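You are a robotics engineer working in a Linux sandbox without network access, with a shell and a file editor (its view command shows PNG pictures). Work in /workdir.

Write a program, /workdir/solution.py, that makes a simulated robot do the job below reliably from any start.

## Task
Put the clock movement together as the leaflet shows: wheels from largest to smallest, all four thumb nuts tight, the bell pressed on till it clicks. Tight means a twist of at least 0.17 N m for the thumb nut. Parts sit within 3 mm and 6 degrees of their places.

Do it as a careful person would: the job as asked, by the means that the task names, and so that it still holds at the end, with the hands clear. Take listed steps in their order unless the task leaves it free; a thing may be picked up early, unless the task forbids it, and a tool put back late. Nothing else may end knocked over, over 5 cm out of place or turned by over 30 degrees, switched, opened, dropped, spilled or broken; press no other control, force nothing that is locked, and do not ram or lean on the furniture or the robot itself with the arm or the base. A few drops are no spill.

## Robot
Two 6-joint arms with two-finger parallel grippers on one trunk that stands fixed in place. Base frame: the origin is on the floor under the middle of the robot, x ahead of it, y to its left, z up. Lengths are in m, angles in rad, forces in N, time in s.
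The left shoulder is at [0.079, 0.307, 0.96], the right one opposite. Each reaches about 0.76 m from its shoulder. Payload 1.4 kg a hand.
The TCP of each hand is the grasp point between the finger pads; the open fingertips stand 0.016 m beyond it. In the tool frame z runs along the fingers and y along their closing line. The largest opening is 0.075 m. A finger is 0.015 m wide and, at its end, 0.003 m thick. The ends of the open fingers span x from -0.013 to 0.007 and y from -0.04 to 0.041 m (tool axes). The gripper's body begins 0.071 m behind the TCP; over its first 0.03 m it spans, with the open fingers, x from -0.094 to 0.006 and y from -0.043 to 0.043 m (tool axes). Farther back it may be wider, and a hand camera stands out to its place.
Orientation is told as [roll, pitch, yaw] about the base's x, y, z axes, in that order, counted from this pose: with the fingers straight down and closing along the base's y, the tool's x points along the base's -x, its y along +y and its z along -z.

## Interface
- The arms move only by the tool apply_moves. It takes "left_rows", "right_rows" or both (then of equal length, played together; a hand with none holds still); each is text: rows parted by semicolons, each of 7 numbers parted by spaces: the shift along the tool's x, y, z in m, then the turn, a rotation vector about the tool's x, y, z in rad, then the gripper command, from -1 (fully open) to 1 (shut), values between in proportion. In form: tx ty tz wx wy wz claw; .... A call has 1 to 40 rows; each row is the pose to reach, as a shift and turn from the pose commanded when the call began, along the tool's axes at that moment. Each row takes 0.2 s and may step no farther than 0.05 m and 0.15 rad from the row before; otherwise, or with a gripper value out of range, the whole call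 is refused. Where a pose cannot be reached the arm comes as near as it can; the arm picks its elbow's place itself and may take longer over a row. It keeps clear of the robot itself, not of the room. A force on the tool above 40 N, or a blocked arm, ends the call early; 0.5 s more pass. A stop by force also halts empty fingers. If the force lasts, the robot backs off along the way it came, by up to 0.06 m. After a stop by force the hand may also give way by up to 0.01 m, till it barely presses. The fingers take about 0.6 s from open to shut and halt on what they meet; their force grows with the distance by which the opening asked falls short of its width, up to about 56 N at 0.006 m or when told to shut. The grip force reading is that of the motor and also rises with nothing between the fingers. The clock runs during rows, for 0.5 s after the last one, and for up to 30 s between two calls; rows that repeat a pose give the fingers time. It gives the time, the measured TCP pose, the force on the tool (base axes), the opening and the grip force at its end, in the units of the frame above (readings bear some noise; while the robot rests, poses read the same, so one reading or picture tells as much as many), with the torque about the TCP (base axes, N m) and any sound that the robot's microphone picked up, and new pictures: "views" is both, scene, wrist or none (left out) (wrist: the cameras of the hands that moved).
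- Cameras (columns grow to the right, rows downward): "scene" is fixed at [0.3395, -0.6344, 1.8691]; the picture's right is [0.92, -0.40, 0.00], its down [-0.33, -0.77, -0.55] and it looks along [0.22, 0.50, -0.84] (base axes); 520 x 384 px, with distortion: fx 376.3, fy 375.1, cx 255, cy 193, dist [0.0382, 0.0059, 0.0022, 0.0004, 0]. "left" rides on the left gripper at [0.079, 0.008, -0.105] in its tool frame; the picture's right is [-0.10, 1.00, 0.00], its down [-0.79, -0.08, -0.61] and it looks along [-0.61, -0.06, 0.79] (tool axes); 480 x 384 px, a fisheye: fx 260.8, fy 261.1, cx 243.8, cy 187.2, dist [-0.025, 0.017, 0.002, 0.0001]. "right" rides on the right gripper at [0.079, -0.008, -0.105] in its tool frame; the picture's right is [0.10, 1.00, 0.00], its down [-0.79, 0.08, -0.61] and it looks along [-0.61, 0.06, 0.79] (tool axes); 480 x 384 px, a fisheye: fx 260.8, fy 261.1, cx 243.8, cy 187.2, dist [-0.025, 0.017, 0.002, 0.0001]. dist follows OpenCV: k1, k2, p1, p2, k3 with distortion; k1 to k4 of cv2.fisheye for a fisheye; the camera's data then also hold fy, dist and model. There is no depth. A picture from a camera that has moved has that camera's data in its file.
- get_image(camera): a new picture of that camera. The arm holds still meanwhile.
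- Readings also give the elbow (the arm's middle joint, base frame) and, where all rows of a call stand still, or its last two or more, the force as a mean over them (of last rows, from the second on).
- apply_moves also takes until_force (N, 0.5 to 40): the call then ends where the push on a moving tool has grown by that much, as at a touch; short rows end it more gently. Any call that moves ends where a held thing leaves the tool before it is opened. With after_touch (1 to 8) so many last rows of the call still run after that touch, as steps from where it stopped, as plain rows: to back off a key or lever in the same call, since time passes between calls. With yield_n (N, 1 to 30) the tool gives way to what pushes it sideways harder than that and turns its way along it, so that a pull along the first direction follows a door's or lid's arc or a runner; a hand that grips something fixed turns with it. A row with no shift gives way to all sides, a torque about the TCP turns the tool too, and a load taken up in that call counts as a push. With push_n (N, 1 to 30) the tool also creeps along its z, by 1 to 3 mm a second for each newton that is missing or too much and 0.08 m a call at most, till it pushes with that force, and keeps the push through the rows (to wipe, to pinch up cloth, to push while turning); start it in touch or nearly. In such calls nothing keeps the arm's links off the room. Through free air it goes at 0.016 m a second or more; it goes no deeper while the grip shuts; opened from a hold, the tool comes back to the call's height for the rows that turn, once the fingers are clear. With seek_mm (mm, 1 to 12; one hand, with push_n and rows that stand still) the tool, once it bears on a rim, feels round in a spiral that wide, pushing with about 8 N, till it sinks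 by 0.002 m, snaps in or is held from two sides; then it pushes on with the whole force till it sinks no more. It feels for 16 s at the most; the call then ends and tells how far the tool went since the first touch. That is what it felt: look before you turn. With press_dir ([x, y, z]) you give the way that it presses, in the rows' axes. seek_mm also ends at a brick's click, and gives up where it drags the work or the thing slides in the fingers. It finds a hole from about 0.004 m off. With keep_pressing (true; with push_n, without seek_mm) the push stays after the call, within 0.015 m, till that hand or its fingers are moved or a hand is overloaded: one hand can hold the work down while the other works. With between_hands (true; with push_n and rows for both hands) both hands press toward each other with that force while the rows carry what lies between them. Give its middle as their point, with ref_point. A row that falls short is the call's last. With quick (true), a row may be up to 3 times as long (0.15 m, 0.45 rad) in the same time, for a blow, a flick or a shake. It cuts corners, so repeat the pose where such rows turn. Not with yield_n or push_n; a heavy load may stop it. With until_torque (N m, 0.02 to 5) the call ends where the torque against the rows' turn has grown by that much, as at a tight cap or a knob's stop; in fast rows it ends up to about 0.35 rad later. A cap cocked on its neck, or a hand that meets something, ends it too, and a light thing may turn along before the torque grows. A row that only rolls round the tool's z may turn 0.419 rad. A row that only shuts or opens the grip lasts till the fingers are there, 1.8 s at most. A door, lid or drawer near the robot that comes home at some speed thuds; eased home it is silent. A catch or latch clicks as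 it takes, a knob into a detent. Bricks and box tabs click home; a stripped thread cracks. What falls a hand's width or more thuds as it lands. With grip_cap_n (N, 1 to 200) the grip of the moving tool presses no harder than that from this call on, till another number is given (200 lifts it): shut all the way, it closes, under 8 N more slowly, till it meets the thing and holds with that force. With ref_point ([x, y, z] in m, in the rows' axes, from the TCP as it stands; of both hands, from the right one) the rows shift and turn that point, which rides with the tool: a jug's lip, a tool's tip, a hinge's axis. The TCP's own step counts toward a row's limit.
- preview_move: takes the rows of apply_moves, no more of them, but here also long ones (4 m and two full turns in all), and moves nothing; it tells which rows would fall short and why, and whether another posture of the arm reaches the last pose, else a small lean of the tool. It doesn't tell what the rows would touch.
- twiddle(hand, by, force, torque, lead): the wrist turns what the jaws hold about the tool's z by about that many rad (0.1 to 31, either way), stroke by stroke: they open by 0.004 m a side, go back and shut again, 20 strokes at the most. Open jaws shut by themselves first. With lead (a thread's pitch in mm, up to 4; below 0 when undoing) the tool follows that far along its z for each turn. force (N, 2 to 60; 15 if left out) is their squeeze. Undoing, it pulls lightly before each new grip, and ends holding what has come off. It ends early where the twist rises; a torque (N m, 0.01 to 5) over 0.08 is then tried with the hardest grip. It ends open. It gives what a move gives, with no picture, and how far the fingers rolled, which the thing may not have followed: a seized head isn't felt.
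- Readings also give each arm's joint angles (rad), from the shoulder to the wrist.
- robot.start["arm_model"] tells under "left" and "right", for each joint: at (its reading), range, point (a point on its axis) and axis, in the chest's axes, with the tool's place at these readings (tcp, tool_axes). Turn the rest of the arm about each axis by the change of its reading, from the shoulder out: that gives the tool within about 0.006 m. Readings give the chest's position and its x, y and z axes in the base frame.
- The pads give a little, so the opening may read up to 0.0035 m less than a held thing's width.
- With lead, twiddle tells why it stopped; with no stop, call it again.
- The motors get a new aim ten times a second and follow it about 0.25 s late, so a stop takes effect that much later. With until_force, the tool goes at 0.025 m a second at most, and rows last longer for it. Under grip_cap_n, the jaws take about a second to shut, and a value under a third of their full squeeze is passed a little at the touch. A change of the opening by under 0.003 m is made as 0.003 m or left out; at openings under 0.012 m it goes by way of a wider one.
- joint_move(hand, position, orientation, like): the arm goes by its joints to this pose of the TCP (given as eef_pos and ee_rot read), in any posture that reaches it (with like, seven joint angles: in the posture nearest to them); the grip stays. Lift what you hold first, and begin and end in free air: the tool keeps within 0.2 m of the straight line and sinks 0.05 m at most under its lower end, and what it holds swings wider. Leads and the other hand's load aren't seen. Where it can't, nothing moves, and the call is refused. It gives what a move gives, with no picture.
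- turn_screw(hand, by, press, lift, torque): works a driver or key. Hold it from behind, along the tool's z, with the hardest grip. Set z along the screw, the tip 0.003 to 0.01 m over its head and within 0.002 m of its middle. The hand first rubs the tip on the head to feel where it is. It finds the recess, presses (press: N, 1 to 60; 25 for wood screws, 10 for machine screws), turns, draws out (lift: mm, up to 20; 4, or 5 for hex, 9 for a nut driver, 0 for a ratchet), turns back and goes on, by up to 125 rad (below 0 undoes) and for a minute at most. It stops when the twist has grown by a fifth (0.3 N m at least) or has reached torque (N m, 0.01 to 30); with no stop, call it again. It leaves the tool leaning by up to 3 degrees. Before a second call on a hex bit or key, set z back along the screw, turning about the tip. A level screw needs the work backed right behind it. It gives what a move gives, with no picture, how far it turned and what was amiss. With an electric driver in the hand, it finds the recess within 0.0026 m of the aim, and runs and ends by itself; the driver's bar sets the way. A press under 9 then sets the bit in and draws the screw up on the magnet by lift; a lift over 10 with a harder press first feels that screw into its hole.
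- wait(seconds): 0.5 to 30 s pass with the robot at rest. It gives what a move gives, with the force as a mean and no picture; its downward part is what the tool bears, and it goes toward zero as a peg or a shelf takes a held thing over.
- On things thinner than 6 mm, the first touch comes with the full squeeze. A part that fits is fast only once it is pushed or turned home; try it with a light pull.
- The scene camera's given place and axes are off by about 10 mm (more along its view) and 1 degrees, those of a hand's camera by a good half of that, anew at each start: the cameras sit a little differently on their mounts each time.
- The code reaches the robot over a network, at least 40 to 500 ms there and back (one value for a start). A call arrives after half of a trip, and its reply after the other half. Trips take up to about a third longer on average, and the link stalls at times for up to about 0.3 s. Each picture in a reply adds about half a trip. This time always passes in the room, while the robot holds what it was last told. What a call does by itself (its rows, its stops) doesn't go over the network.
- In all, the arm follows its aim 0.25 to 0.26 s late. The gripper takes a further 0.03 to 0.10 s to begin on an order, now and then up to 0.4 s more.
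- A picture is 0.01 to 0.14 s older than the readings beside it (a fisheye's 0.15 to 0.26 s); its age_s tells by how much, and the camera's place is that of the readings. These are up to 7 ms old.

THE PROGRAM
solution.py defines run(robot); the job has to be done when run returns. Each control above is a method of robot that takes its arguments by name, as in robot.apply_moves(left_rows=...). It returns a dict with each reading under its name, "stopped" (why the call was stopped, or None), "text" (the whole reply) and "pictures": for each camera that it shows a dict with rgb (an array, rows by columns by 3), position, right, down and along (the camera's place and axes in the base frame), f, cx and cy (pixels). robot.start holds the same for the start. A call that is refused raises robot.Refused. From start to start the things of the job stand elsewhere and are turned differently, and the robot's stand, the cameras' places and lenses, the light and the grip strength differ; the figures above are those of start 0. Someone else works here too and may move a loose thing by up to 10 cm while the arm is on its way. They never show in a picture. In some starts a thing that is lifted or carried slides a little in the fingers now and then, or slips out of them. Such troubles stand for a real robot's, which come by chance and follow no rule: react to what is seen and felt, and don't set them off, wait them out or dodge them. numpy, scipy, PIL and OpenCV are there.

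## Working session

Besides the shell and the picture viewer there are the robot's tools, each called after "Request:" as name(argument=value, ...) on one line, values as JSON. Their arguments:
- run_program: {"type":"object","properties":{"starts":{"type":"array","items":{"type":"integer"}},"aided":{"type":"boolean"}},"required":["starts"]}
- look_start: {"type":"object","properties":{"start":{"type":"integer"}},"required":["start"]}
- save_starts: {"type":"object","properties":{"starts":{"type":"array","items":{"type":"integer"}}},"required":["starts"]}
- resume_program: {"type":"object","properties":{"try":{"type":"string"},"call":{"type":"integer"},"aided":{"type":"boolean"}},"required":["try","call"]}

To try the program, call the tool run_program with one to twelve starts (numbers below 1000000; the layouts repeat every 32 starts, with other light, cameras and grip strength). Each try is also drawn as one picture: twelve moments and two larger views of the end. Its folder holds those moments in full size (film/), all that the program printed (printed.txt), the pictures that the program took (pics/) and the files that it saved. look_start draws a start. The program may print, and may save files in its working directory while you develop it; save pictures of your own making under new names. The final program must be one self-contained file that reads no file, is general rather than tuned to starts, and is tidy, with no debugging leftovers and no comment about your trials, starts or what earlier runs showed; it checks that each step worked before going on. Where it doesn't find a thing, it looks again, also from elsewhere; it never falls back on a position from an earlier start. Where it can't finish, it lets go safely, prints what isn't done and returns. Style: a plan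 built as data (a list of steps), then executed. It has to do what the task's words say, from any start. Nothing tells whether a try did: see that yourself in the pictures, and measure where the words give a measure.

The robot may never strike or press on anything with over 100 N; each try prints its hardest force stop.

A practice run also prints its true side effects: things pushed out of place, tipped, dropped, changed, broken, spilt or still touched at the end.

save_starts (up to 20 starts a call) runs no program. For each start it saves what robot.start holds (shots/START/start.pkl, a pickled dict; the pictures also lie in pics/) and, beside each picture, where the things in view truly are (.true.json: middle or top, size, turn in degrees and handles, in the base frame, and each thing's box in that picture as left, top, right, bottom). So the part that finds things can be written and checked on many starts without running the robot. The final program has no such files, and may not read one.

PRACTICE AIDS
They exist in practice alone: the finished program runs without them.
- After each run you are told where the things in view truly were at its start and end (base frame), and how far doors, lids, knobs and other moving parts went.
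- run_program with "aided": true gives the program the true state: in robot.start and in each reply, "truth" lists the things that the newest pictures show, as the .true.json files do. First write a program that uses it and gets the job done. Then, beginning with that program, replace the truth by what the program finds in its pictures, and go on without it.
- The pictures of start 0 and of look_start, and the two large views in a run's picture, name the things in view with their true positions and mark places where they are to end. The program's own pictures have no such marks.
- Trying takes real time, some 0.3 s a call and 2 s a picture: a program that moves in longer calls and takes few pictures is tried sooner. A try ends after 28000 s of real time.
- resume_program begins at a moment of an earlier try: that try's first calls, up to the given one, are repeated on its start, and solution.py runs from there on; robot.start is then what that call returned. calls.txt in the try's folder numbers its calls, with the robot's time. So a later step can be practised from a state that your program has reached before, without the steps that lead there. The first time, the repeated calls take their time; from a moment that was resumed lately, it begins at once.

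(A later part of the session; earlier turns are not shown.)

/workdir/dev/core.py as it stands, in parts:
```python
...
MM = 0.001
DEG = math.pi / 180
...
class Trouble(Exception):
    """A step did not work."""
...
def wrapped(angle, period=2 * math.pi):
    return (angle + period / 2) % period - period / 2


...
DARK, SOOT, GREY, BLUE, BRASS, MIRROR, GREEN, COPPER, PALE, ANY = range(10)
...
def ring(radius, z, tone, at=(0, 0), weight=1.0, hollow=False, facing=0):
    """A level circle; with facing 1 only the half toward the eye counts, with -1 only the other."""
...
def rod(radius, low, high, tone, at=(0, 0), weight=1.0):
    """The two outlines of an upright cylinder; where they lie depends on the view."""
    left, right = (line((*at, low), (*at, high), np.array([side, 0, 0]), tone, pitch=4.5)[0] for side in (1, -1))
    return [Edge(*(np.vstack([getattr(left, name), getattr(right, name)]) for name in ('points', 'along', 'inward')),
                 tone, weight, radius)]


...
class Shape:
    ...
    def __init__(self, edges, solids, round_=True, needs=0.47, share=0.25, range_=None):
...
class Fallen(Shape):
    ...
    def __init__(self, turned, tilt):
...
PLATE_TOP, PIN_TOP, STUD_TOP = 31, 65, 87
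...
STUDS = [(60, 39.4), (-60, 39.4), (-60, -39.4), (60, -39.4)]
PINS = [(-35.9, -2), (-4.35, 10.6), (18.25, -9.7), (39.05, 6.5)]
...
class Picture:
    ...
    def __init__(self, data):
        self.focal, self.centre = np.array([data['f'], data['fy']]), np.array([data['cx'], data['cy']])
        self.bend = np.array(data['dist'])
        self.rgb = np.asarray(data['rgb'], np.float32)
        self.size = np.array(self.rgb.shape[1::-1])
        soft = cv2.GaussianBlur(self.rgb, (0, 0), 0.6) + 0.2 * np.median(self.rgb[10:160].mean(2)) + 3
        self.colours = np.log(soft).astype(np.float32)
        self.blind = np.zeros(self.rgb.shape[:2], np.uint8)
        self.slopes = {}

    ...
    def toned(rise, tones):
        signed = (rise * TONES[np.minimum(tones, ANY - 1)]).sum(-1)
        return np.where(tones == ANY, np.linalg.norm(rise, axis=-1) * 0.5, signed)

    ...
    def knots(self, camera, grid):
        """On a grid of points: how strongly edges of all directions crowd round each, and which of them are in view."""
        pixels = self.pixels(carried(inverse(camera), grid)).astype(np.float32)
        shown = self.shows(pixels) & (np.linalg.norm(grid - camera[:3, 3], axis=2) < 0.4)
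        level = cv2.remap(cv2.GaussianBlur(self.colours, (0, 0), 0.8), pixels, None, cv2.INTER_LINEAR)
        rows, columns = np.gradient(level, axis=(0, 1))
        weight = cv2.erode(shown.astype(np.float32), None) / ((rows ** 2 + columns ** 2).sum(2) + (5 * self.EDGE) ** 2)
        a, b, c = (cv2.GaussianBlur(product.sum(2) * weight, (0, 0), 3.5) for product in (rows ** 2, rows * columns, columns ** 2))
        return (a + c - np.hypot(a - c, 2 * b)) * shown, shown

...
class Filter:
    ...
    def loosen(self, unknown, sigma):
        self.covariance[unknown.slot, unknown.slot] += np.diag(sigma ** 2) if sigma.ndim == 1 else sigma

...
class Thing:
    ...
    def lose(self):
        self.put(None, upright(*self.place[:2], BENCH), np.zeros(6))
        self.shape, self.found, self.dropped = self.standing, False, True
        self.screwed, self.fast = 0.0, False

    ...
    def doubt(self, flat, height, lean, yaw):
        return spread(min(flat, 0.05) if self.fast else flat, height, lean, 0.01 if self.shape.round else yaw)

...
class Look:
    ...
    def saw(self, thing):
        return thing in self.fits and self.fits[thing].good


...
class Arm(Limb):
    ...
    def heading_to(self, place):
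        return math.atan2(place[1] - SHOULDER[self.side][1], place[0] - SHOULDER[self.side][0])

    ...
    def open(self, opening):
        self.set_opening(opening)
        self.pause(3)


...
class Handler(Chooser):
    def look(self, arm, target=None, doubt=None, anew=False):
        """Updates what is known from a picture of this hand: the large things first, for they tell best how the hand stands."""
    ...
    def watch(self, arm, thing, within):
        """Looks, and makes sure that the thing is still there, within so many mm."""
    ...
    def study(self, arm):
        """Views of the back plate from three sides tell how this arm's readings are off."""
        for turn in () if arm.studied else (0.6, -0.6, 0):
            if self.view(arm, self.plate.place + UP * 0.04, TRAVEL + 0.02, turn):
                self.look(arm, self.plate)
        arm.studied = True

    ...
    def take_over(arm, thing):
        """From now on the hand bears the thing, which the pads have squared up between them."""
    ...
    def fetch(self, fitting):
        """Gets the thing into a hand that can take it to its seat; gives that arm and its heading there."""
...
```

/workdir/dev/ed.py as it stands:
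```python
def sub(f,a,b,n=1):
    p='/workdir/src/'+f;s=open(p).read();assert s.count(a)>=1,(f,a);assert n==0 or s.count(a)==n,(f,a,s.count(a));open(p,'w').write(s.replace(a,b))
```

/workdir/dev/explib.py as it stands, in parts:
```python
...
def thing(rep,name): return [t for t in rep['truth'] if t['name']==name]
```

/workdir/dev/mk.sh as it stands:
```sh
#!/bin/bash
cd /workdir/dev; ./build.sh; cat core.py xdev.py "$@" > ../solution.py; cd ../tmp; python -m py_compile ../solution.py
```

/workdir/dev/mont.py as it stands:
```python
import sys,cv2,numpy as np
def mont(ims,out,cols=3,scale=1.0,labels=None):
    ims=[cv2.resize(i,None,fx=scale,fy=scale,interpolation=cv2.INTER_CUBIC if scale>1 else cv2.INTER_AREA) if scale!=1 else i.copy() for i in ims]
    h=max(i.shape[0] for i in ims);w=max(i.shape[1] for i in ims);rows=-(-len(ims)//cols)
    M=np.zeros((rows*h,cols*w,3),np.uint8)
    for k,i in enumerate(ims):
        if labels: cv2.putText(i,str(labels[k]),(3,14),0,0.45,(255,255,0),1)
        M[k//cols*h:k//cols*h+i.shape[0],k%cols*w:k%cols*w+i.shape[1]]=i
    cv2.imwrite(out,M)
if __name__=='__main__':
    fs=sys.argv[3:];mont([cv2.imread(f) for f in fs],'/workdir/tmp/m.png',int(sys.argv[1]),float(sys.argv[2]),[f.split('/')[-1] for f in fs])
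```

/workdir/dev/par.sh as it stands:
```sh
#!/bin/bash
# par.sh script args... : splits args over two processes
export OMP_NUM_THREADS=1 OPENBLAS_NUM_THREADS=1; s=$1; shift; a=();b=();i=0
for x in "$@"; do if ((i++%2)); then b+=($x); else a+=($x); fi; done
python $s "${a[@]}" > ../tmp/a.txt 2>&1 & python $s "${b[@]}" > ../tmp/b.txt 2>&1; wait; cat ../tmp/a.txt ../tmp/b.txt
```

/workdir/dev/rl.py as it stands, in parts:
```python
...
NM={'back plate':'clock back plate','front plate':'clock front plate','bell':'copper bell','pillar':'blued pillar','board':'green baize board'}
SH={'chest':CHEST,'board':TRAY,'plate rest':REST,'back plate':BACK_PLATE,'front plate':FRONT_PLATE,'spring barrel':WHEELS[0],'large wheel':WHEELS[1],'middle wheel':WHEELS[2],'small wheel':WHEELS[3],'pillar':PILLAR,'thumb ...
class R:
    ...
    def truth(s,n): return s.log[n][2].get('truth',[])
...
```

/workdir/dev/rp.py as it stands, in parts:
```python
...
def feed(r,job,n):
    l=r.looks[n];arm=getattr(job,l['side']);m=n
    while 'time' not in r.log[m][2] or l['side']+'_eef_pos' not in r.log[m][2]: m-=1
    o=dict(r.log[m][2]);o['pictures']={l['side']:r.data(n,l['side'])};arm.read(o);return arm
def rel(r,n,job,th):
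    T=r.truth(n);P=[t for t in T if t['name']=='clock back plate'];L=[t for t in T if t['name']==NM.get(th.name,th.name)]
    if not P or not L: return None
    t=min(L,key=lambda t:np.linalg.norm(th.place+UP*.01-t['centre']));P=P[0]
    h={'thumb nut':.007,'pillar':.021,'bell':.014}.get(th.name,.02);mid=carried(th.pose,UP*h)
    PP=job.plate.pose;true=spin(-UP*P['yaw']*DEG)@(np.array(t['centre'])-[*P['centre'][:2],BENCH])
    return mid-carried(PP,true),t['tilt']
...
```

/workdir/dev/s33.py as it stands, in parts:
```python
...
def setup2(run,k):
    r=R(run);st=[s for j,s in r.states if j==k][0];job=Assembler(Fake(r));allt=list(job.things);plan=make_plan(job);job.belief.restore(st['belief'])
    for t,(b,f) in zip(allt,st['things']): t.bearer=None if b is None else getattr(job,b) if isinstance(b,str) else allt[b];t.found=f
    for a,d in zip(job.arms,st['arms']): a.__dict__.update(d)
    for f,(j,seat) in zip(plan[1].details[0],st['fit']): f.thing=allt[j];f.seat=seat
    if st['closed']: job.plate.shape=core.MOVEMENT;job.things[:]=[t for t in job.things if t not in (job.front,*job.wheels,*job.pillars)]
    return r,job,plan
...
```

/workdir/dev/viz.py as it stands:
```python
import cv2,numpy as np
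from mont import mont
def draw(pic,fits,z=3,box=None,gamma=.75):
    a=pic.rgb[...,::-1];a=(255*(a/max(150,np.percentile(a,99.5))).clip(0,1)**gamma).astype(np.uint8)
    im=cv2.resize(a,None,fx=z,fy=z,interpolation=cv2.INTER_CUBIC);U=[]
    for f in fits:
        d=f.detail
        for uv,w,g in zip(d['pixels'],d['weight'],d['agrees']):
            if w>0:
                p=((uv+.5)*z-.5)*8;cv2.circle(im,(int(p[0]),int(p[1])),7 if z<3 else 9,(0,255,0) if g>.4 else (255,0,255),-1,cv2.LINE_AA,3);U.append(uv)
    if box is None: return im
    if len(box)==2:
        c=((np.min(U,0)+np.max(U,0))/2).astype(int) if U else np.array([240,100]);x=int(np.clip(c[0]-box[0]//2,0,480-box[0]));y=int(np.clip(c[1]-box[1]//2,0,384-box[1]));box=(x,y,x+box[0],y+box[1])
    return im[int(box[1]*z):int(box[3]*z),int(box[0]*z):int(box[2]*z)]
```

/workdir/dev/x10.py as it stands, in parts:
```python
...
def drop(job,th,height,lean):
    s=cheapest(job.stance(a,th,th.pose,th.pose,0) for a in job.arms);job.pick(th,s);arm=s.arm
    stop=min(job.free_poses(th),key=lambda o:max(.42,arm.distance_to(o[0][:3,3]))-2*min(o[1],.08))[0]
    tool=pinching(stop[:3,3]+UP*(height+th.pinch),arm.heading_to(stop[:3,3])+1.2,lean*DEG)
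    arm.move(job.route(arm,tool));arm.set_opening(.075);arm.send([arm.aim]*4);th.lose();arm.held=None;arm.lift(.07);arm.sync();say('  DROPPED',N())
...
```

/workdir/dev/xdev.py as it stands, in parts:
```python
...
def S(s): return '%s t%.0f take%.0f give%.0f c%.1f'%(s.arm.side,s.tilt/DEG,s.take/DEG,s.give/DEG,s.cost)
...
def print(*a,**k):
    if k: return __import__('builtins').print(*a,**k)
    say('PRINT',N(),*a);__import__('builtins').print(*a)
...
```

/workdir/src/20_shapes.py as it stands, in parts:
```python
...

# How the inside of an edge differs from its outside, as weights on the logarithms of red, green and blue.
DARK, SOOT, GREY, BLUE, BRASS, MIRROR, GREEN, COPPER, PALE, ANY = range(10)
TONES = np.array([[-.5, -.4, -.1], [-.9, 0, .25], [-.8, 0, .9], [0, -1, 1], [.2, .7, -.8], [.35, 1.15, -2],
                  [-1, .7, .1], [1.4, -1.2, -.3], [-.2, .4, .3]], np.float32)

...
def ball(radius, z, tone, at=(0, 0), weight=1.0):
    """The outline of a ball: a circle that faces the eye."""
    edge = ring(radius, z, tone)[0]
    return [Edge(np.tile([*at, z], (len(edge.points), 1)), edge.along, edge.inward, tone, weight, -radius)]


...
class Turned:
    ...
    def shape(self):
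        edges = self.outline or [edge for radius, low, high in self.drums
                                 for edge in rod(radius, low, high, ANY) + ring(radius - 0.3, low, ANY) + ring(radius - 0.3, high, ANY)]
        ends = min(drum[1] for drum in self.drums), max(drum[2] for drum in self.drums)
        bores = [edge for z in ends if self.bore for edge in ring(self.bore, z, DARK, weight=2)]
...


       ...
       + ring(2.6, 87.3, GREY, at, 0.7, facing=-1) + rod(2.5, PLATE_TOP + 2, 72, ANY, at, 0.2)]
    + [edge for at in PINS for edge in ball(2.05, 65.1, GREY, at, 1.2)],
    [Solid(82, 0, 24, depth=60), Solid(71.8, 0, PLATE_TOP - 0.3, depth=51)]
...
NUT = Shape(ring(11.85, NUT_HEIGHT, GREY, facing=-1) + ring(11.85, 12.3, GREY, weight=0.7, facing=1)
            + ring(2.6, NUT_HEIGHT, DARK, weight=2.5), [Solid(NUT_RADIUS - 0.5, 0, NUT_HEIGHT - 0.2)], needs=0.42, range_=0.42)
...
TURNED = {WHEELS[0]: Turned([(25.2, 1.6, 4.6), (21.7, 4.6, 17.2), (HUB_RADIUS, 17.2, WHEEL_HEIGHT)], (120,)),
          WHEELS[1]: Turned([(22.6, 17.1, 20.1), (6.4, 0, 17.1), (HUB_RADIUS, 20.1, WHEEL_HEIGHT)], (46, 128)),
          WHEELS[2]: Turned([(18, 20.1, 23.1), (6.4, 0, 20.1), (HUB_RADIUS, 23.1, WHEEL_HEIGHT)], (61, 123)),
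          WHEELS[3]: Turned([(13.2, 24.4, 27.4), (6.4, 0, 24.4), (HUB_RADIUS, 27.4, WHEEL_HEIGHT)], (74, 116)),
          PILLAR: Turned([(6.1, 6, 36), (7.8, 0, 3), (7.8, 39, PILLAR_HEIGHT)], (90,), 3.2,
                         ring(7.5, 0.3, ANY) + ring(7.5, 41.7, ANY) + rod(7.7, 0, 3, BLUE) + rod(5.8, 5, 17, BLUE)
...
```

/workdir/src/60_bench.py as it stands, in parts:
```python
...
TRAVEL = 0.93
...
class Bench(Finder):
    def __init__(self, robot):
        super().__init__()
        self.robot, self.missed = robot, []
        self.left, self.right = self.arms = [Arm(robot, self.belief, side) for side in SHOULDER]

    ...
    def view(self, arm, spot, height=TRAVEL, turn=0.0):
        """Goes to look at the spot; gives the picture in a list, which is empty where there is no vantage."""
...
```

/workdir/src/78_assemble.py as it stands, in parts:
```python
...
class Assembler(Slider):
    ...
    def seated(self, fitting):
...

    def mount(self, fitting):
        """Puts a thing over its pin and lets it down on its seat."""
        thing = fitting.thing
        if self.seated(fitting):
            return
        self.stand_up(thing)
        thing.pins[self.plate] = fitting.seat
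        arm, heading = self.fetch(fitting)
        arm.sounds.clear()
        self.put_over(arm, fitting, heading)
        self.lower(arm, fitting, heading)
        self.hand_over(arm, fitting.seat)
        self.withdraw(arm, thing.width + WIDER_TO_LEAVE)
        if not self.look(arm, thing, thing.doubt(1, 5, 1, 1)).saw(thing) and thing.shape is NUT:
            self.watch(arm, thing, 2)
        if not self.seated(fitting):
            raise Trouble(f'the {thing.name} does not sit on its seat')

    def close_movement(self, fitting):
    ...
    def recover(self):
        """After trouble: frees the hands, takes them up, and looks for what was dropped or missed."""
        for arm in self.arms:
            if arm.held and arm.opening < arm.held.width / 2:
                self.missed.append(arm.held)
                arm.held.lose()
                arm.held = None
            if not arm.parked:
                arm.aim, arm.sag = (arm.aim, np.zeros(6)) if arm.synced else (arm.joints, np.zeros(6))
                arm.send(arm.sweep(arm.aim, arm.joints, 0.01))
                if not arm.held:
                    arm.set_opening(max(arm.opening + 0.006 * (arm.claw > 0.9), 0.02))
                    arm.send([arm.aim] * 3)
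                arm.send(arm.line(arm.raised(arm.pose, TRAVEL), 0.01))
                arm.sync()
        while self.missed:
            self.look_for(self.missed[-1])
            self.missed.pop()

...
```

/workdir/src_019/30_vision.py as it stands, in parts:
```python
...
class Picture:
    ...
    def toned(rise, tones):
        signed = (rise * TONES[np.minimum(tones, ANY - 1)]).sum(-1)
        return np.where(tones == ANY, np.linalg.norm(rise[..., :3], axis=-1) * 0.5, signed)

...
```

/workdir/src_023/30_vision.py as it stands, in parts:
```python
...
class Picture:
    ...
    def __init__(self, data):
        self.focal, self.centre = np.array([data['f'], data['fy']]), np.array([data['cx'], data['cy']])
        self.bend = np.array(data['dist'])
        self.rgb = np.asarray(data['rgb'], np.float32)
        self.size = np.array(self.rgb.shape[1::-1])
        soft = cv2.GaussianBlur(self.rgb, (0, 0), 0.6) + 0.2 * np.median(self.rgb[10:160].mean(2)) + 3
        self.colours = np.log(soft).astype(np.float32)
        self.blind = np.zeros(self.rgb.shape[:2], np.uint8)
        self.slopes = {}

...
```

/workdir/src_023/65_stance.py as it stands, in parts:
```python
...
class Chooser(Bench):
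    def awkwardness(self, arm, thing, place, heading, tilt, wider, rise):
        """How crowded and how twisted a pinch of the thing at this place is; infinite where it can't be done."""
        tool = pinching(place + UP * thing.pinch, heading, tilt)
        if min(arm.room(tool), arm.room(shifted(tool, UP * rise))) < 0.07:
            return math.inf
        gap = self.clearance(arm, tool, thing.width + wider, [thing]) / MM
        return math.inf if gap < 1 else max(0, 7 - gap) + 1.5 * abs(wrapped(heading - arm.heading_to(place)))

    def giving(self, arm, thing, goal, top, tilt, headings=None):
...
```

```bash
cd /workdir/dev; cp core.py core_old.py; cat > /tmp/e2.py <<'EOF'
import sys;sys.path.insert(0,'/workdir/dev')
from ed import sub
sub('20_shapes.py',"""# How the inside of an edge differs from its outside, as weights on the logarithms of red, green and blue.
""","""# How the inside of an edge differs from its outside, as weights on the logarithms of red, green, blue, and of the blue
# that brass would have without its glare.
""")
sub('20_shapes.py',"""TONES = np.array([[-.5, -.4, -.1], [-.9, 0, .25], [-.8, 0, .9], [0, -1, 1], [.2, .7, -.8], [.35, 1.15, -2],
                  [-1, .7, .1], [1.4, -1.2, -.3], [-.2, .4, .3]], np.float32)""","""TONES = np.array([[-.5, -.4, -.1, 0], [-.9, 0, .25, 0], [-.8, 0, .9, 0], [0, -1, 1, 0], [.2, .7, 0, -.8], [.35, 1.15, 0, -2],
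                  [-1, .7, .1, 0], [1.4, -1.2, -.3, 0], [-.2, .4, .3, 0]], np.float32)""")
sub('30_vision.py',"""        soft = cv2.GaussianBlur(self.rgb, (0, 0), 0.6) + 0.2 * np.median(self.rgb[10:160].mean(2)) + 3
""","""        glare, blue = ((self.rgb[..., :2].min(2) - 228) / 22).clip(0, 1), self.rgb[..., 2]
        colours = np.dstack([self.rgb, blue - glare * (blue - 90).clip(0)])
        soft = cv2.GaussianBlur(colours, (0, 0), 0.6) + 0.2 * np.median(self.rgb[10:160].mean(2)) + 3
""")
sub('30_vision.py',"np.linalg.norm(rise, axis=-1) * 0.5","np.linalg.norm(rise[..., :3], axis=-1) * 0.5")
sub('30_vision.py',"cv2.GaussianBlur(self.colours, (0, 0), 0.8), pixels","cv2.GaussianBlur(self.colours[..., :3], (0, 0), 0.8), pixels")
EOF
python /tmp/e2.py; ./build.sh
cat > s66.py <<'EOF'
"""replay steps through the filter: plate scores and error of the held thing"""
import sys,os
if os.environ.get('OLD'):
    import core_old;sys.modules['core']=core_old
from s33 import *
def go(run,k,most=12,verbose=False):
    r,job,plan=setup2(run,k);st=[s for j,s in r.states if j==k][0];end=([s['n'] for j,s in r.states if j==k+1]+[10**6])[0]
    ns=[n for n in sorted(r.looks) if st['n']<n<=end];f=plan[k].details[0];th=f.thing;held=0;E=[];S=[]
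    for n in ns:
        arm=feed(r,job,n)
        if r.looks[n]['held'] is None:
            if held: break
            lk=job.look(arm,th,th.doubt(3,.2,.1,1.5))
        else:
            if not held: job.take_over(arm,th)
            held+=1
            lk=job.look(arm,anew=True) if held<3 else job.look(arm,job.plate,job.plate.doubt(3,.2,.1,1.5))
            e=rel(r,n,job,th)
            if held>3 and e is not None and job.plate in lk.fits:
                E.append(e[0]/MM);S.append(lk.fits[job.plate].score*100)
                if verbose: print(n,e[0]/MM,' '.join('%s:%.0f'%(t.name[:7],f.score*100) for t,f in lk.fits.items()))
                if len(E)>=most: break
    return np.array(E),np.array(S)
if __name__=='__main__':
    for a in sys.argv[1:]:
        run,*ks=a.split(':');A=[];B=[]
        for k in map(int,ks) if ks else range(3,12):
            try: E,S=go(run,k,8 if ks else 3,bool(ks))
            except Exception as e: continue
            if len(E): A+=list(E);B+=list(S)
        if A: A=np.array(A);print(run,'rms',np.sqrt((A**2).mean(0)),'max',abs(A).max(0),'score mean %.0f min %.0f'%(np.mean(B),min(B)))
EOF
OLD=1 python s66.py 023_start156:5; python s66.py 023_start156:5
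```

```text
251 [-3.2  1.6  5.1] back pl:47 front p:62 thumb n:79 middle :44 spring :29
252 [-0.3 -0.8  0.8] back pl:48 front p:55 middle :37 thumb n:74 large w:37 spring :10
253 [ 0.1 -0.3  1.1] back pl:48 front p:58 middle :34 thumb n:73 large w:42 spring :22
254 [-0.1 -0.4  2.3] back pl:47 front p:60 middle :34 thumb n:71 large w:43 spring :18
256 [ 0.4 -1.   1.1] back pl:48 front p:60 thumb n:76 middle :49 spring :55
257 [-1.2  0.9  4.7] back pl:46 front p:62 thumb n:79 middle :46 spring :37 large w:42
258 [ 1.1 -0.5  2. ] back pl:48 front p:60 thumb n:76 middle :46 spring :24 large w:39
261 [-1.8  1.3  5.1] back pl:49 front p:60 middle :36 thumb n:76 large w:22 spring :18
023_start156 rms [1.4 1.  3.3] max [3.2 1.6 5.1] score mean 48 min 46
251 [-2.1  2.4  5.5] back pl:46 front p:69 thumb n:79 middle :44 spring :35
252 [-0.2 -0.3  1.8] back pl:48 front p:58 middle :37 thumb n:72 spring :11 large w:13
253 [-0.6 -0.4  3.3] back pl:47 front p:64 middle :34 thumb n:72 large w:25 spring :22
254 [-0.6 -0.3  3.6] back pl:44 front p:64 middle :34 thumb n:70 large w:24 spring :24
256 [ 0.5 -0.9  1.4] back pl:49 front p:63 thumb n:75 middle :48 spring :54
257 [-1.6  1.5  5.8] back pl:45 front p:68 middle :46 thumb n:78 spring :36 large w:15
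258 [-1.8  1.7  6.1] back pl:46 front p:67 thumb n:77 middle :46 spring :28 large w:13
261 [-2.6  1.9  6.7] back pl:45 front p:61 middle :36 thumb n:75 large w:17 spring :16
023_start156 rms [1.5 1.4 4.7] max [2.6 2.4 6.7] score mean 46 min 44
```

```bash
cd /workdir/dev; cat > s67.py <<'EOF'
from s33 import *
run,k=sys.argv[1],int(sys.argv[2]);want=list(map(int,sys.argv[3:]))
r,job,plan=setup2(run,k);st=[s for j,s in r.states if j==k][0];th=plan[k].details[0].thing;held=0;ims=[]
for n in [n for n in sorted(r.looks) if st['n']<n<=max(want)]:
    arm=feed(r,job,n)
    if r.looks[n]['held'] is None: lk=job.look(arm,th,th.doubt(3,.2,.1,1.5))
    else:
        if not held: job.take_over(arm,th)
        held+=1;lk=job.look(arm,anew=True) if held<3 else job.look(arm,job.plate,job.plate.doubt(3,.2,.1,1.5))
    if n in want:
        ims.append(draw(lk.picture,[lk.fits[job.plate]],3,(80,0,330,200)))
        P=copy(lk.picture);t=(P.colours@TONES[BRASS]);P.rgb=np.dstack([((t-t.min())/np.ptp(t)*255)]*3);ims.append(draw(P,[],3,(80,0,330,200)))
mont(ims,'../tmp/m.png',2)
EOF
python s67.py 023_start156 5 250 252
```

```text
(no output)
```

View /workdir/tmp/m.png

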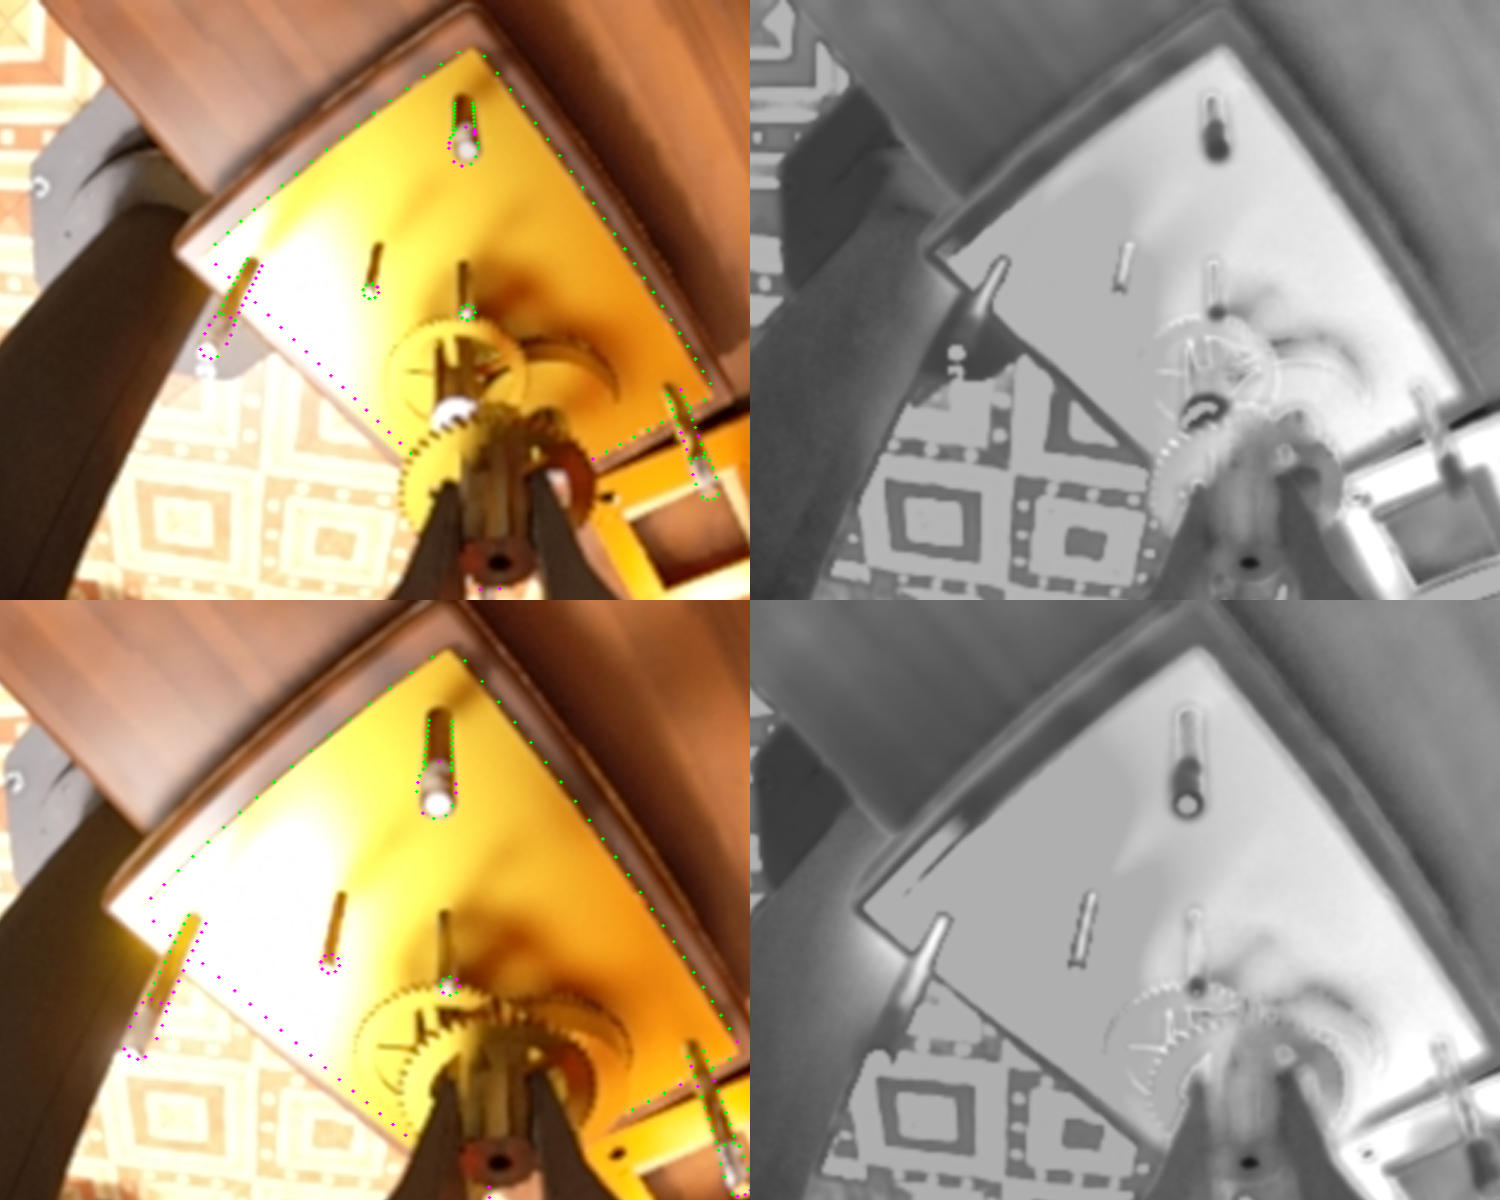

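```bash
cd /workdir/dev; cat > /tmp/e3.py <<'EOF'
import sys;sys.path.insert(0,'/workdir/dev')
from ed import sub
sub('20_shapes.py',"""# How the inside of an edge differs from its outside, as weights on the logarithms of red, green, blue, and of the blue
# that brass would have without its glare.
""","""# How the inside of an edge differs from its outside, as weights on the logarithms of red, green and blue.
""")
sub('20_shapes.py',"""TONES = np.array([[-.5, -.4, -.1, 0], [-.9, 0, .25, 0], [-.8, 0, .9, 0], [0, -1, 1, 0], [.2, .7, 0, -.8], [.35, 1.15, 0, -2],
                  [-1, .7, .1, 0], [1.4, -1.2, -.3, 0], [-.2, .4, .3, 0]], np.float32)""","""TONES = np.array([[-.5, -.4, -.1], [-.9, 0, .25], [-.8, 0, .9], [0, -1, 1], [.2, .7, -.8], [.35, 1.15, -2],
                  [-1, .7, .1], [1.4, -1.2, -.3], [-.2, .4, .3]], np.float32)""")
sub('30_vision.py',"""        glare, blue = ((self.rgb[..., :2].min(2) - 228) / 22).clip(0, 1), self.rgb[..., 2]
        colours = np.dstack([self.rgb, blue - glare * (blue - 90).clip(0)])
        soft = cv2.GaussianBlur(colours, (0, 0), 0.6) + 0.2 * np.median(self.rgb[10:160].mean(2)) + 3
""","""        soft = cv2.GaussianBlur(self.rgb, (0, 0), 0.6) + 0.2 * np.median(self.rgb[10:160].mean(2)) + 3
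""")
sub('30_vision.py',"np.linalg.norm(rise[..., :3], axis=-1) * 0.5","np.linalg.norm(rise, axis=-1) * 0.5")
sub('30_vision.py',"cv2.GaussianBlur(self.colours[..., :3], (0, 0), 0.8), pixels","cv2.GaussianBlur(self.colours, (0, 0), 0.8), pixels")
sub('30_vision.py',"""        self.blind = np.zeros(self.rgb.shape[:2], np.uint8)
""","""        burnt_out = cv2.inRange(self.rgb, (245, 240, 195), (255, 255, 255)) // 255
        self.blind = cv2.erode(burnt_out, np.ones((5, 5), np.uint8))
""")
EOF
python /tmp/e3.py; ./build.sh;  python s66.py 023_start156:5 023_start156:6
```

```text
251 [ 1.7 -2.2 -4. ] back pl:54 front p:59 middle :44 thumb n:76 spring :25 large w:31
252 [ 2.   0.1 -3. ] back pl:50 front p:59 thumb n:73 middle :37 large w:33
253 [ 1.8  2.4 -0.9] back pl:49 front p:54 middle :34 thumb n:75 large w:40 spring :20
254 [ 1.8  2.3 -0.7] back pl:50 front p:55 middle :34 thumb n:75 large w:40 spring :20
256 [ 2.5  3.  -1.1] back pl:52 front p:59 middle :49 thumb n:77 spring :54
257 [ 3.6  3.5 -2.8] back pl:44 front p:52 middle :45 thumb n:76 spring :32 large w:35
258 [ 3.6  3.4 -2.9] back pl:45 front p:51 middle :46 thumb n:76 spring :31 large w:36
261 [-4.1  4.3  9. ] back pl:56 front p:58 thumb n:76 middle :36 large w:27 spring :27
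023_start156 rms [2.8 2.9 4. ] max [4.1 4.3 9. ] score mean 50 min 44
400 [ 1. -1.  1.] back pl:66 front p:61 board:92 large w:69 spring :59 pillar:75 small w:66 thumb n:64 middle :21 pillar:76
401 [ 1.1 -1.1  0.6] back pl:66 front p:60 board:92 large w:66 pillar:79 spring :59 small w:64 thumb n:53 middle :23 pillar:78
408 [ 0.1 -0.7  0.4] back pl:67 board:92 front p:61 large w:67 pillar:86 small w:66 spring :69 thumb n:53
410 [ 0.1 -1.1  1. ] back pl:65 board:92 front p:61 large w:72 small w:58 pillar:85 thumb n:55 middle :22
023_start156 rms [0.7 1.  0.8] max [1.1 1.1 1. ] score mean 66 min 65
```

```bash
cd /workdir/dev; cat > s68.py <<'EOF'
import sys,os,core
from core import *
v=os.environ.get('V','0');B=core.BACK_PLATE
def redo(extra,drop=lambda e:False):
    B.__init__([e for e in B.edges if not drop(e)]+extra,B.solids,False)
if v=='1': redo([e for at in PINS for e in rod(1.5,PLATE_TOP+2,58,DARK,at,0.3)])
if v=='2': redo([e for at in PINS for e in rod(1.5,PLATE_TOP+2,58,DARK,at,0.3)+ring(1.5,PLATE_TOP,DARK,at,.5,facing=1)]+[e for at in STUDS for e in ring(2.5,PLATE_TOP,DARK,at,.5,facing=1)])
from s66 import *
for a in sys.argv[1:]:
    run,*ks=a.split(':');A=[];S_=[]
    for k in map(int,ks) if ks else (3,4,5,6,7,9):
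        try: E,S=go(run,k,8 if ks else 2)
        except Exception as e: continue
        if len(E): A+=list(E);S_+=list(S)
    if A: A=np.array(A);print('V'+v,run,'rms',np.sqrt((A**2).mean(0)),'max',abs(A).max(0),'score mean %.0f min %.0f'%(np.mean(S_),min(S_)))
EOF
time (for v in 0 1 2; do V=$v ./par.sh s68.py 023_start156:5 020_start124 020_start114 020_start105 023_start133 023_start139; done)
grep -h "look.*true" ../runs/023_*/log.txt ../runs/020_*/log.txt | grep -o "bpl:[0-9]*" | cut -d: -f2 | sort -n | awk '{h[int($1/5)*5]++}END{for(k in h)print k,h[k]}' | sort -n | tr '\n' ';'
```

```text
V0 023_start156 rms [2.8 2.9 4. ] max [4.1 4.3 9. ] score mean 50 min 44
V0 020_start114 rms [2.  1.2 2.2] max [4.5 2.7 4.7] score mean 62 min 46
V0 023_start133 rms [0.6 1.  1.3] max [1.2 2.3 2.1] score mean 69 min 60
V0 020_start124 rms [0.7 0.4 0.9] max [1.4 0.7 1.6] score mean 70 min 64
V0 020_start105 rms [1.9 0.5 1.4] max [2.7 1.  2.5] score mean 68 min 54
V0 023_start139 rms [1.  0.8 0.8] max [1.8 1.4 1.4] score mean 65 min 55
V1 023_start156 rms [1.2 1.3 2.7] max [2.7 2.8 5.8] score mean 52 min 48
V1 020_start114 rms [1.9 1.  1.9] max [4.1 1.4 3.1] score mean 62 min 50
V1 023_start133 rms [0.6 0.9 1.2] max [1.2 2.2 2.1] score mean 69 min 58
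V1 020_start124 rms [0.8 0.5 0.8] max [1.7 0.7 1.4] score mean 68 min 64
V1 020_start105 rms [1.9 0.5 1.5] max [2.7 1.  2.6] score mean 67 min 55
V1 023_start139 rms [1.1 0.9 0.8] max [1.8 1.4 1.5] score mean 65 min 55
V2 023_start156 rms [2.1 1.4 3.7] max [4.8 2.6 7.1] score mean 51 min 47
V2 020_start114 rms [1.9 1.  1.9] max [4.3 1.4 3.1] score mean 60 min 48
V2 023_start133 rms [0.6 0.9 1.3] max [1.2 2.2 2.1] score mean 67 min 58
V2 020_start124 rms [0.7 0.4 0.8] max [1.4 0.6 1.6] score mean 67 min 63
V2 020_start105 rms [1.8 0.5 1.4] max [2.7 1.  2.5] score mean 66 min 55
V2 023_start139 rms [1.1 0.8 0.8] max [1.8 1.5 1.4] score mean 62 min 54
20 3;25 5;30 5;35 31;40 72;45 173;50 365;55 593;60 591;65 485;70 313;75 92;80 3;
real	3m7.667s
user	5m45.428s
sys	0m2.460s
```

```bash
cd /workdir/dev; cat > /tmp/e4.py <<'EOF'
import sys;sys.path.insert(0,'/workdir/dev')
from ed import sub
sub('20_shapes.py',"for edge in ball(2.05, 65.1, GREY, at, 1.2)],","for edge in ball(2.05, 65.1, GREY, at, 1.2) + rod(1.5, PLATE_TOP + 2, 58, DARK, at, 0.3)],")
EOF
python /tmp/e4.py; ./build.sh
cat > s69.py <<'EOF'
from rl import *
import glob,os,re
A={}
for d in sorted(glob.glob('/workdir/runs/023_*')+glob.glob('/workdir/runs/020_*')):
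    r=R(os.path.basename(d));ns=sorted(r.looks);step=None
    for line in open(d+'/log.txt'):
        if line.startswith('STEP'): step=int(line.split()[1])
        if line.startswith('  MOUNTED') and 3<=step<=10:
            n=int(line.split()[1])
            if n not in r.looks: continue
            k=[r.looks[m]['held'] for m in ns if m<n and r.looks[m]['held'] is not None][-1]
            sc=[(r.looks[m]['things'][k][3][0] if r.looks[m]['things'][k][3] else None) for m in ns if m>=n and not r.looks[m]['closed']]
            first=sc[0];later=[s for s in sc[1:] if s is not None]
            A.setdefault(min(step,7),[]).append(-1 if first is None else first)
            if first is None or first<.47: print(os.path.basename(d)[-3:],step,n,first and round(first*100),'later',(np.array(later[:8])*100).round().astype(int),end=' | ')
print()
for k,v in A.items(): print(k,np.percentile(v,[0,10,50,90])*100,len(v))
EOF
python s69.py
```

```text
114 7 253 41 later [53 48 57 57 65 58 47 29] | 119 4 84 47 later [56 65 54 58 61 68 54 55] | 123 3 104 42 later [44 54 45 46 31 29 32 37] | 123 4 156 44 later [59 52 46 56 52 49 47 47] | 125 7 298 44 later [51 36 58 56 63 60 44 57] | 133 7 252 11 later [71 70 66 65 66 71 70 64] | 135 3 98 47 later [54 47 49 48 45 44 49 50] | 155 3 181 40 later [47 41 39 22 25 32 39 39] | 155 6 311 36 later [48 30 28 33 33 32 58 60] | 155 7 531 32 later [41 51 55 48 50 52 41 21] | 155 9 618 45 later [44 50 55 49 54 54 50 52] | 156 5 384 24 later [23 16 21 19 24 23 13 20] | 157 7 295 40 later [48 35 44 36 48 37 49 47] | 
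3 [39.7 47.2 55.1 61.9] 24
4 [43.7 50.  58.7 64.7] 24
5 [24.2 55.7 60.9 64.5] 24
6 [36.3 59.9 69.2 71.8] 24
7 [11.2 51.1 59.9 66.4] 86
```

```bash
cd /workdir/dev; cat > /tmp/e5.py <<'EOF'
import sys;sys.path.insert(0,'/workdir/dev')
from ed import sub
sub('78_assemble.py',"""        if not self.look(arm, thing, thing.doubt(1, 5, 1, 1)).saw(thing) and thing.shape is NUT:
            self.watch(arm, thing, 2)
        if not self.seated(fitting):
            raise Trouble(f'the {thing.name} does not sit on its seat')
""","""        if not self.stays(arm, thing):
            thing.lose()
        if not self.seated(fitting):
            raise Trouble(f'the {thing.name} does not sit on its seat')
""")
sub('78_assemble.py',"""    def mount(self, fitting):
""","""    def stays(self, arm, thing):
        \"\"\"Whether the thing that the hand has just left shows where it was put; if need be, from other sides.\"\"\"
        against = 0
        for turn in None, 0.6, -0.6, 0:
            if turn is None or self.view(arm, thing.place, TRAVEL, turn):
                fit = self.look(arm, thing, thing.doubt(1, 5, 1, 1)).fits.get(thing)
                if fit and fit.score > thing.shape.needs - 0.1:
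                    return True
                against += fit is not None
        return against < 2

    def mount(self, fitting):
""")
sub('78_assemble.py',"""        arm, heading = self.fetch(fitting)
""","""        arm, heading = self.fetch(fitting)
        self.study(arm)
""")
sub('78_assemble.py',"""            if not arm.parked:
                arm.aim, arm.sag =""","""            if not arm.parked:
                self.shunned.append((arm, arm.pinch, arm.heading))
                self.belief.loosen(arm.offsets, np.full(6, 0.4 * DEG))
                arm.studied = False
                arm.aim, arm.sag =""")
sub('60_bench.py',"self.robot, self.missed = robot, []","self.robot, self.missed, self.shunned = robot, [], []")
sub('65_stance.py',"""        \"\"\"How crowded and how twisted a pinch of the thing at this place is; infinite where it can't be done.\"\"\"
""","""        \"\"\"How crowded and how twisted a pinch of the thing at this place is, and how like one that has led to trouble.
        Infinite where it can't be done.\"\"\"
""")
sub('65_stance.py',"""        return math.inf if gap < 1 else max(0, 7 - gap) + 1.5 * abs(wrapped(heading - arm.heading_to(place)))
""","""        alike = sum(math.exp(-(wrapped(heading - way) / 0.45) ** 2) for other, spot, way in self.shunned
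                    if other is arm and np.linalg.norm((spot - place)[:2]) < 0.03)
        return math.inf if gap < 1 else max(0, 7 - gap) + 1.5 * abs(wrapped(heading - arm.heading_to(place))) + 5 * alike
""")
EOF
python /tmp/e5.py; ./build.sh; for f in ../runs/023_*/log.txt ../runs/020_*/log.txt; do awk '/^STEP/{s=$2} /^    look/{l=$0} /MOUNTED/{if(s==11){match(l,/fpp:[0-9]*-?/);printf "%s ",substr(l,RSTART,RLENGTH)}}' $f; done; echo; cat s51.py; grep -H "LOOKFOR\|FOUND" ../runs/02[0-3]_*/log.txt | grep -v "back plate\|board\|front plate" | sed 's/..\/runs\///;s/\/log.txt://' | cut -c1-120 | grep -B1 "FOUND.*tilt [1-9].*$\|LOOKFOR" | grep -c LOOKFOR
```

```text
fpp:58 fpp:55 fpp:56 fpp:63 fpp:58 fpp:63 fpp:54 fpp:60 fpp:48 fpp:56 fpp:61 fpp:57 fpp:56 fpp:60 fpp:51 fpp:57 fpp:52 fpp:66 fpp:59 fpp:52 fpp:62 
"""find fallen parts in saved pictures"""
import sys,time
from s33 import *
def looks_of(r,job,a,b):
    L=[]
    for i in range(a,b+1):
        n,k,o=r.log[i]
        if n=='apply_moves' and o.get('pictures'):
            side=list(o['pictures'])[0];o=dict(o);o['pictures']={side:r.data(i,side)};A=getattr(job,side);A.read(o);L.append(Look(A,job.things))
    return L
def go(run,k,a,b,name=None):
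    r,job,plan=setup2(run,k);th=plan[k].details[0].thing
    th.pins[job.plate]=plan[k].details[0].seat
    th.lose();L=looks_of(r,job,a,b);t0=time.time()
    ev=Finder.evidence;E=[]
    def e2(s,t,looks,most=3,trial=False):
        v=ev(s,t,looks,most,trial)
        if t is th and not trial: E.append((v,t.place/MM,getattr(t.shape,'tilt',None),yaw_of(t.pose)))
        return v
    Finder.evidence=e2
    ok=job.locate(th,L);Finder.evidence=ev
    print(run,len(L),ok,th.name,th.place/MM,'tilt',getattr(th.shape,'tilt',0)/DEG,'yaw',yaw_of(th.pose)/DEG,'t%.0f'%(time.time()-t0))
    for v,p,t,y in sorted(E,key=lambda e:-e[0])[:8]: print('   %.2f'%v,p,None if t is None else round(t/DEG),round(y/DEG))
    for i in range(a,b+1):
        for t in r.truth(i):
            if t['name']==NM.get(th.name,th.name) and np.linalg.norm(np.array(t['centre'][:2])-th.place[:2])<.1: print('  true',i,t['centre'],t['tilt'],t['yaw'])
    ims=[]
    for lk in L:
        with lk:
            if lk.shown(th)>.2:
                f=lk.try_fit(th);ims.append(draw(lk.picture,[f],4,(100,80)))
    if ims: mont(ims[:6],'../tmp/f_%s.png'%(name or run),3)
    return r,job,th,L
if __name__=='__main__':
    C={'125':('020_start125',12,488,490),'125b':('020_start125',12,535,537,'125b'),'114':('020_start114',16,1072,1074),'116':('020_start116',9,264,266)}
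    for a in sys.argv[1:]: go(*C[a])
104
```

```bash
cd /workdir/dev; cat > s70.py <<'EOF'
"""collect the cases of look_for with the truth"""
from rl import *
import glob,os,re
C=[]
for d in sorted(glob.glob('/workdir/runs/02[0-9]_*')):
    run=os.path.basename(d)
    try: r=R(run)
    except Exception as e: continue
    step=None;seen=[]
    for line in open(d+'/log.txt'):
        if line.startswith('STEP'): step=int(line.split()[1])
        if line.startswith('  LOOKFOR'):
            n=int(line.split()[1]);name=' '.join(line.split()[2:])
            if SH[name] not in TURNED: continue
            ns=[i for i in range(n+1,min(n+7,len(r.log))) if r.log[i][0]=='apply_moves' and r.log[i][2].get('pictures')][:3]
            T={}
            for i in ns:
                for t in r.truth(i):
                    if t['name']==NM.get(name,name) and 'centre' in t and t['tilt']>12 and t['centre'][2]>.7: T[tuple(np.round(t['centre'],2))]=t
            for key,t in T.items():
                if key not in seen:
                    seen.append(key);C.append((run,step,n,ns,name,t['centre'],t['tilt']));print(len(C)-1,run[2:3]+run[9:],step,n,name[:5],(np.array(t['centre'])/MM).astype(int),t['tilt'],end=' | ')
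pickle.dump(C,open('../tmp/cases.pkl','wb'))
EOF
python s70.py; echo; cat x10.py | head -40
```

```text
0 0114 16 1071 bell [ 427 -340  772] 125 | 1 0125 12 487 thumb [469 -38 767] 180 | 2 11 2 41 thumb [ 393 -357  772] 90 | 3 11 3 61 thumb [ 395 -357  767] 180 | 4 11 5 119 pilla [346 171 767] 90 | 5 114 3 35 pilla [455 249 767] 90 | 6 122 3 35 pilla [396 200 767] 90 | 7 19 2 43 bell [ 452 -340  772] 125 | 8 19 3 55 bell [ 436 -345  772] 127 | 9 21 3 35 middl [333 227 775] 61 | 10 21 3 68 middl [325 202 775] 61 | 11 214 3 35 pilla [450 289 767] 90 | 12 214 4 115 bell [ 509 -498  772] 126 | 13 214 9 234 middl [481 281 775] 62 | 14 218 3 35 pilla [389  83 767] 90 | 15 218 3 69 pilla [ 337 -263  781] 180 | 16 218 4 88 bell [ 488 -343  773] 127 | 17 218 5 101 bell [ 486 -333  773] 128 | 18 218 9 156 small [480 155 772] 73 | 19 218 9 188 small [316 138 772] 73 | 20 221 3 35 middl [440 343 775] 62 | 21 221 5 69 pilla [395 427 767] 90 | 22 221 6 123 bell [ 401 -236  772] 127 | 23 221 9 158 small [429 406 772] 73 | 24 227 3 35 pilla [383  50 767] 90 | 25 227 3 76 pilla [ 420 -468  781] 180 | 26 227 4 132 bell [ 401 -133  772] 125 | 27 227 9 202 small [ 452 -490  772] 74 | 28 29 2 44 bell [ 465 -347  772] 125 | 29 29 5 88 small [446 110 772] 74 | 30 29 7 131 middl [481  79 777] 123 | 31 29 7 152 middl [435  49 775] 62 | 32 29 9 194 pilla [468  77 767] 90 | 33 29 9 215 pilla [ 421 -299  781] 180 | 34 3138 7 328 pilla [458 180 773] 107 | 35 3155 12 774 thumb [ 569 -328  767] 180 | 36 3155 12 813 thumb [ 419 -470  772] 90 | 
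def tip_over(self, thing):
    """Takes a fallen part, turns it toward upright by as much as the hand can lean, and sets it down."""
    plans, free = [], self.free_poses(thing, thing.standing)
    for arm in self.arms:
        takes = list(self.ways_to_take(arm, thing))
        for more, give, end, stop in self.ways_to_give(arm, thing, free) if takes else ():
            for cost, take, start in takes:
                axis = spin((0, start - end, 0)) @ spin(-UP * take) @ (thing.pose @ thing.shape.lie)[:3, 2]
                
                left = math.atan2(np.hypot(*axis[:2]), axis[2])
                plans.append((Stance(cost + more - left / DEG, arm, start, take, give), end, axis, left, stop))
    if not plans:
        raise Trouble(f'no hand can take the fallen {thing.name}')
    stance, end, axis, left, stop = min(plans, key=lambda plan: plan[0].cost)
    self.pick(thing, stance)
    spot, yaw = carried(thing.local.value, UP * thing.shape.spot), math.atan2(axis[1], axis[0])
    thing.shape = Fallen(TURNED[thing.standing], left)
    axes = hand_pose((0, 0, 0), -yaw, end)[:3, :3].T
    thing.put(stance.arm, pose(spot, axes) @ pose(-UP * thing.shape.spot), thing.doubt(0.5, 0.5, 2, 0.5))
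    self.set_down(stance.arm, upright(*stop, stance.give + yaw), stance.give)


_wt=Righter.ways_to_take
def wt(self,arm,thing):
    if thing.shape.tilt==0:
        return [(c+.5*tilt_cost(abs(l)),h,l) for h in arm.heading_to(thing.place)+ACROSS for l in LEANS for c in [self.awkwardness(arm,thing,thing.place,h,l,WIDER_TO_TAKE,.036)] if c<math.inf]
    return _wt(self,arm,thing)
Righter.ways_to_take=wt
def tip(job,th,times):
    for k in range(times):
        if not th.known: job.look_for(th)
        if not th.fallen:
            th.shape=Fallen(TURNED[th.standing],0.0)
        elif th.shape.tilt>2: break
        say('  TIP',N(),es(th),tw(th));tip_over(job,th);say('  tipped',N(),es(th),tw(th));th.lose()
def drop(job,th,height,lean):
    s=cheapest(job.stance(a,th,th.pose,th.pose,0) for a in job.arms);job.pick(th,s);arm=s.arm
    stop=min(job.free_poses(th),key=lambda o:max(.42,arm.distance_to(o[0][:3,3]))-2*min(o[1],.08))[0]
    tool=pinching(stop[:3,3]+UP*(height+th.pinch),arm.heading_to(stop[:3,3])+1.2,lean*DEG)
    arm.move(job.route(arm,tool));arm.set_opening(.075);arm.send([arm.aim]*4);th.lose();arm.held=None;arm.lift(.07);arm.sync();say('  DROPPED',N())
```

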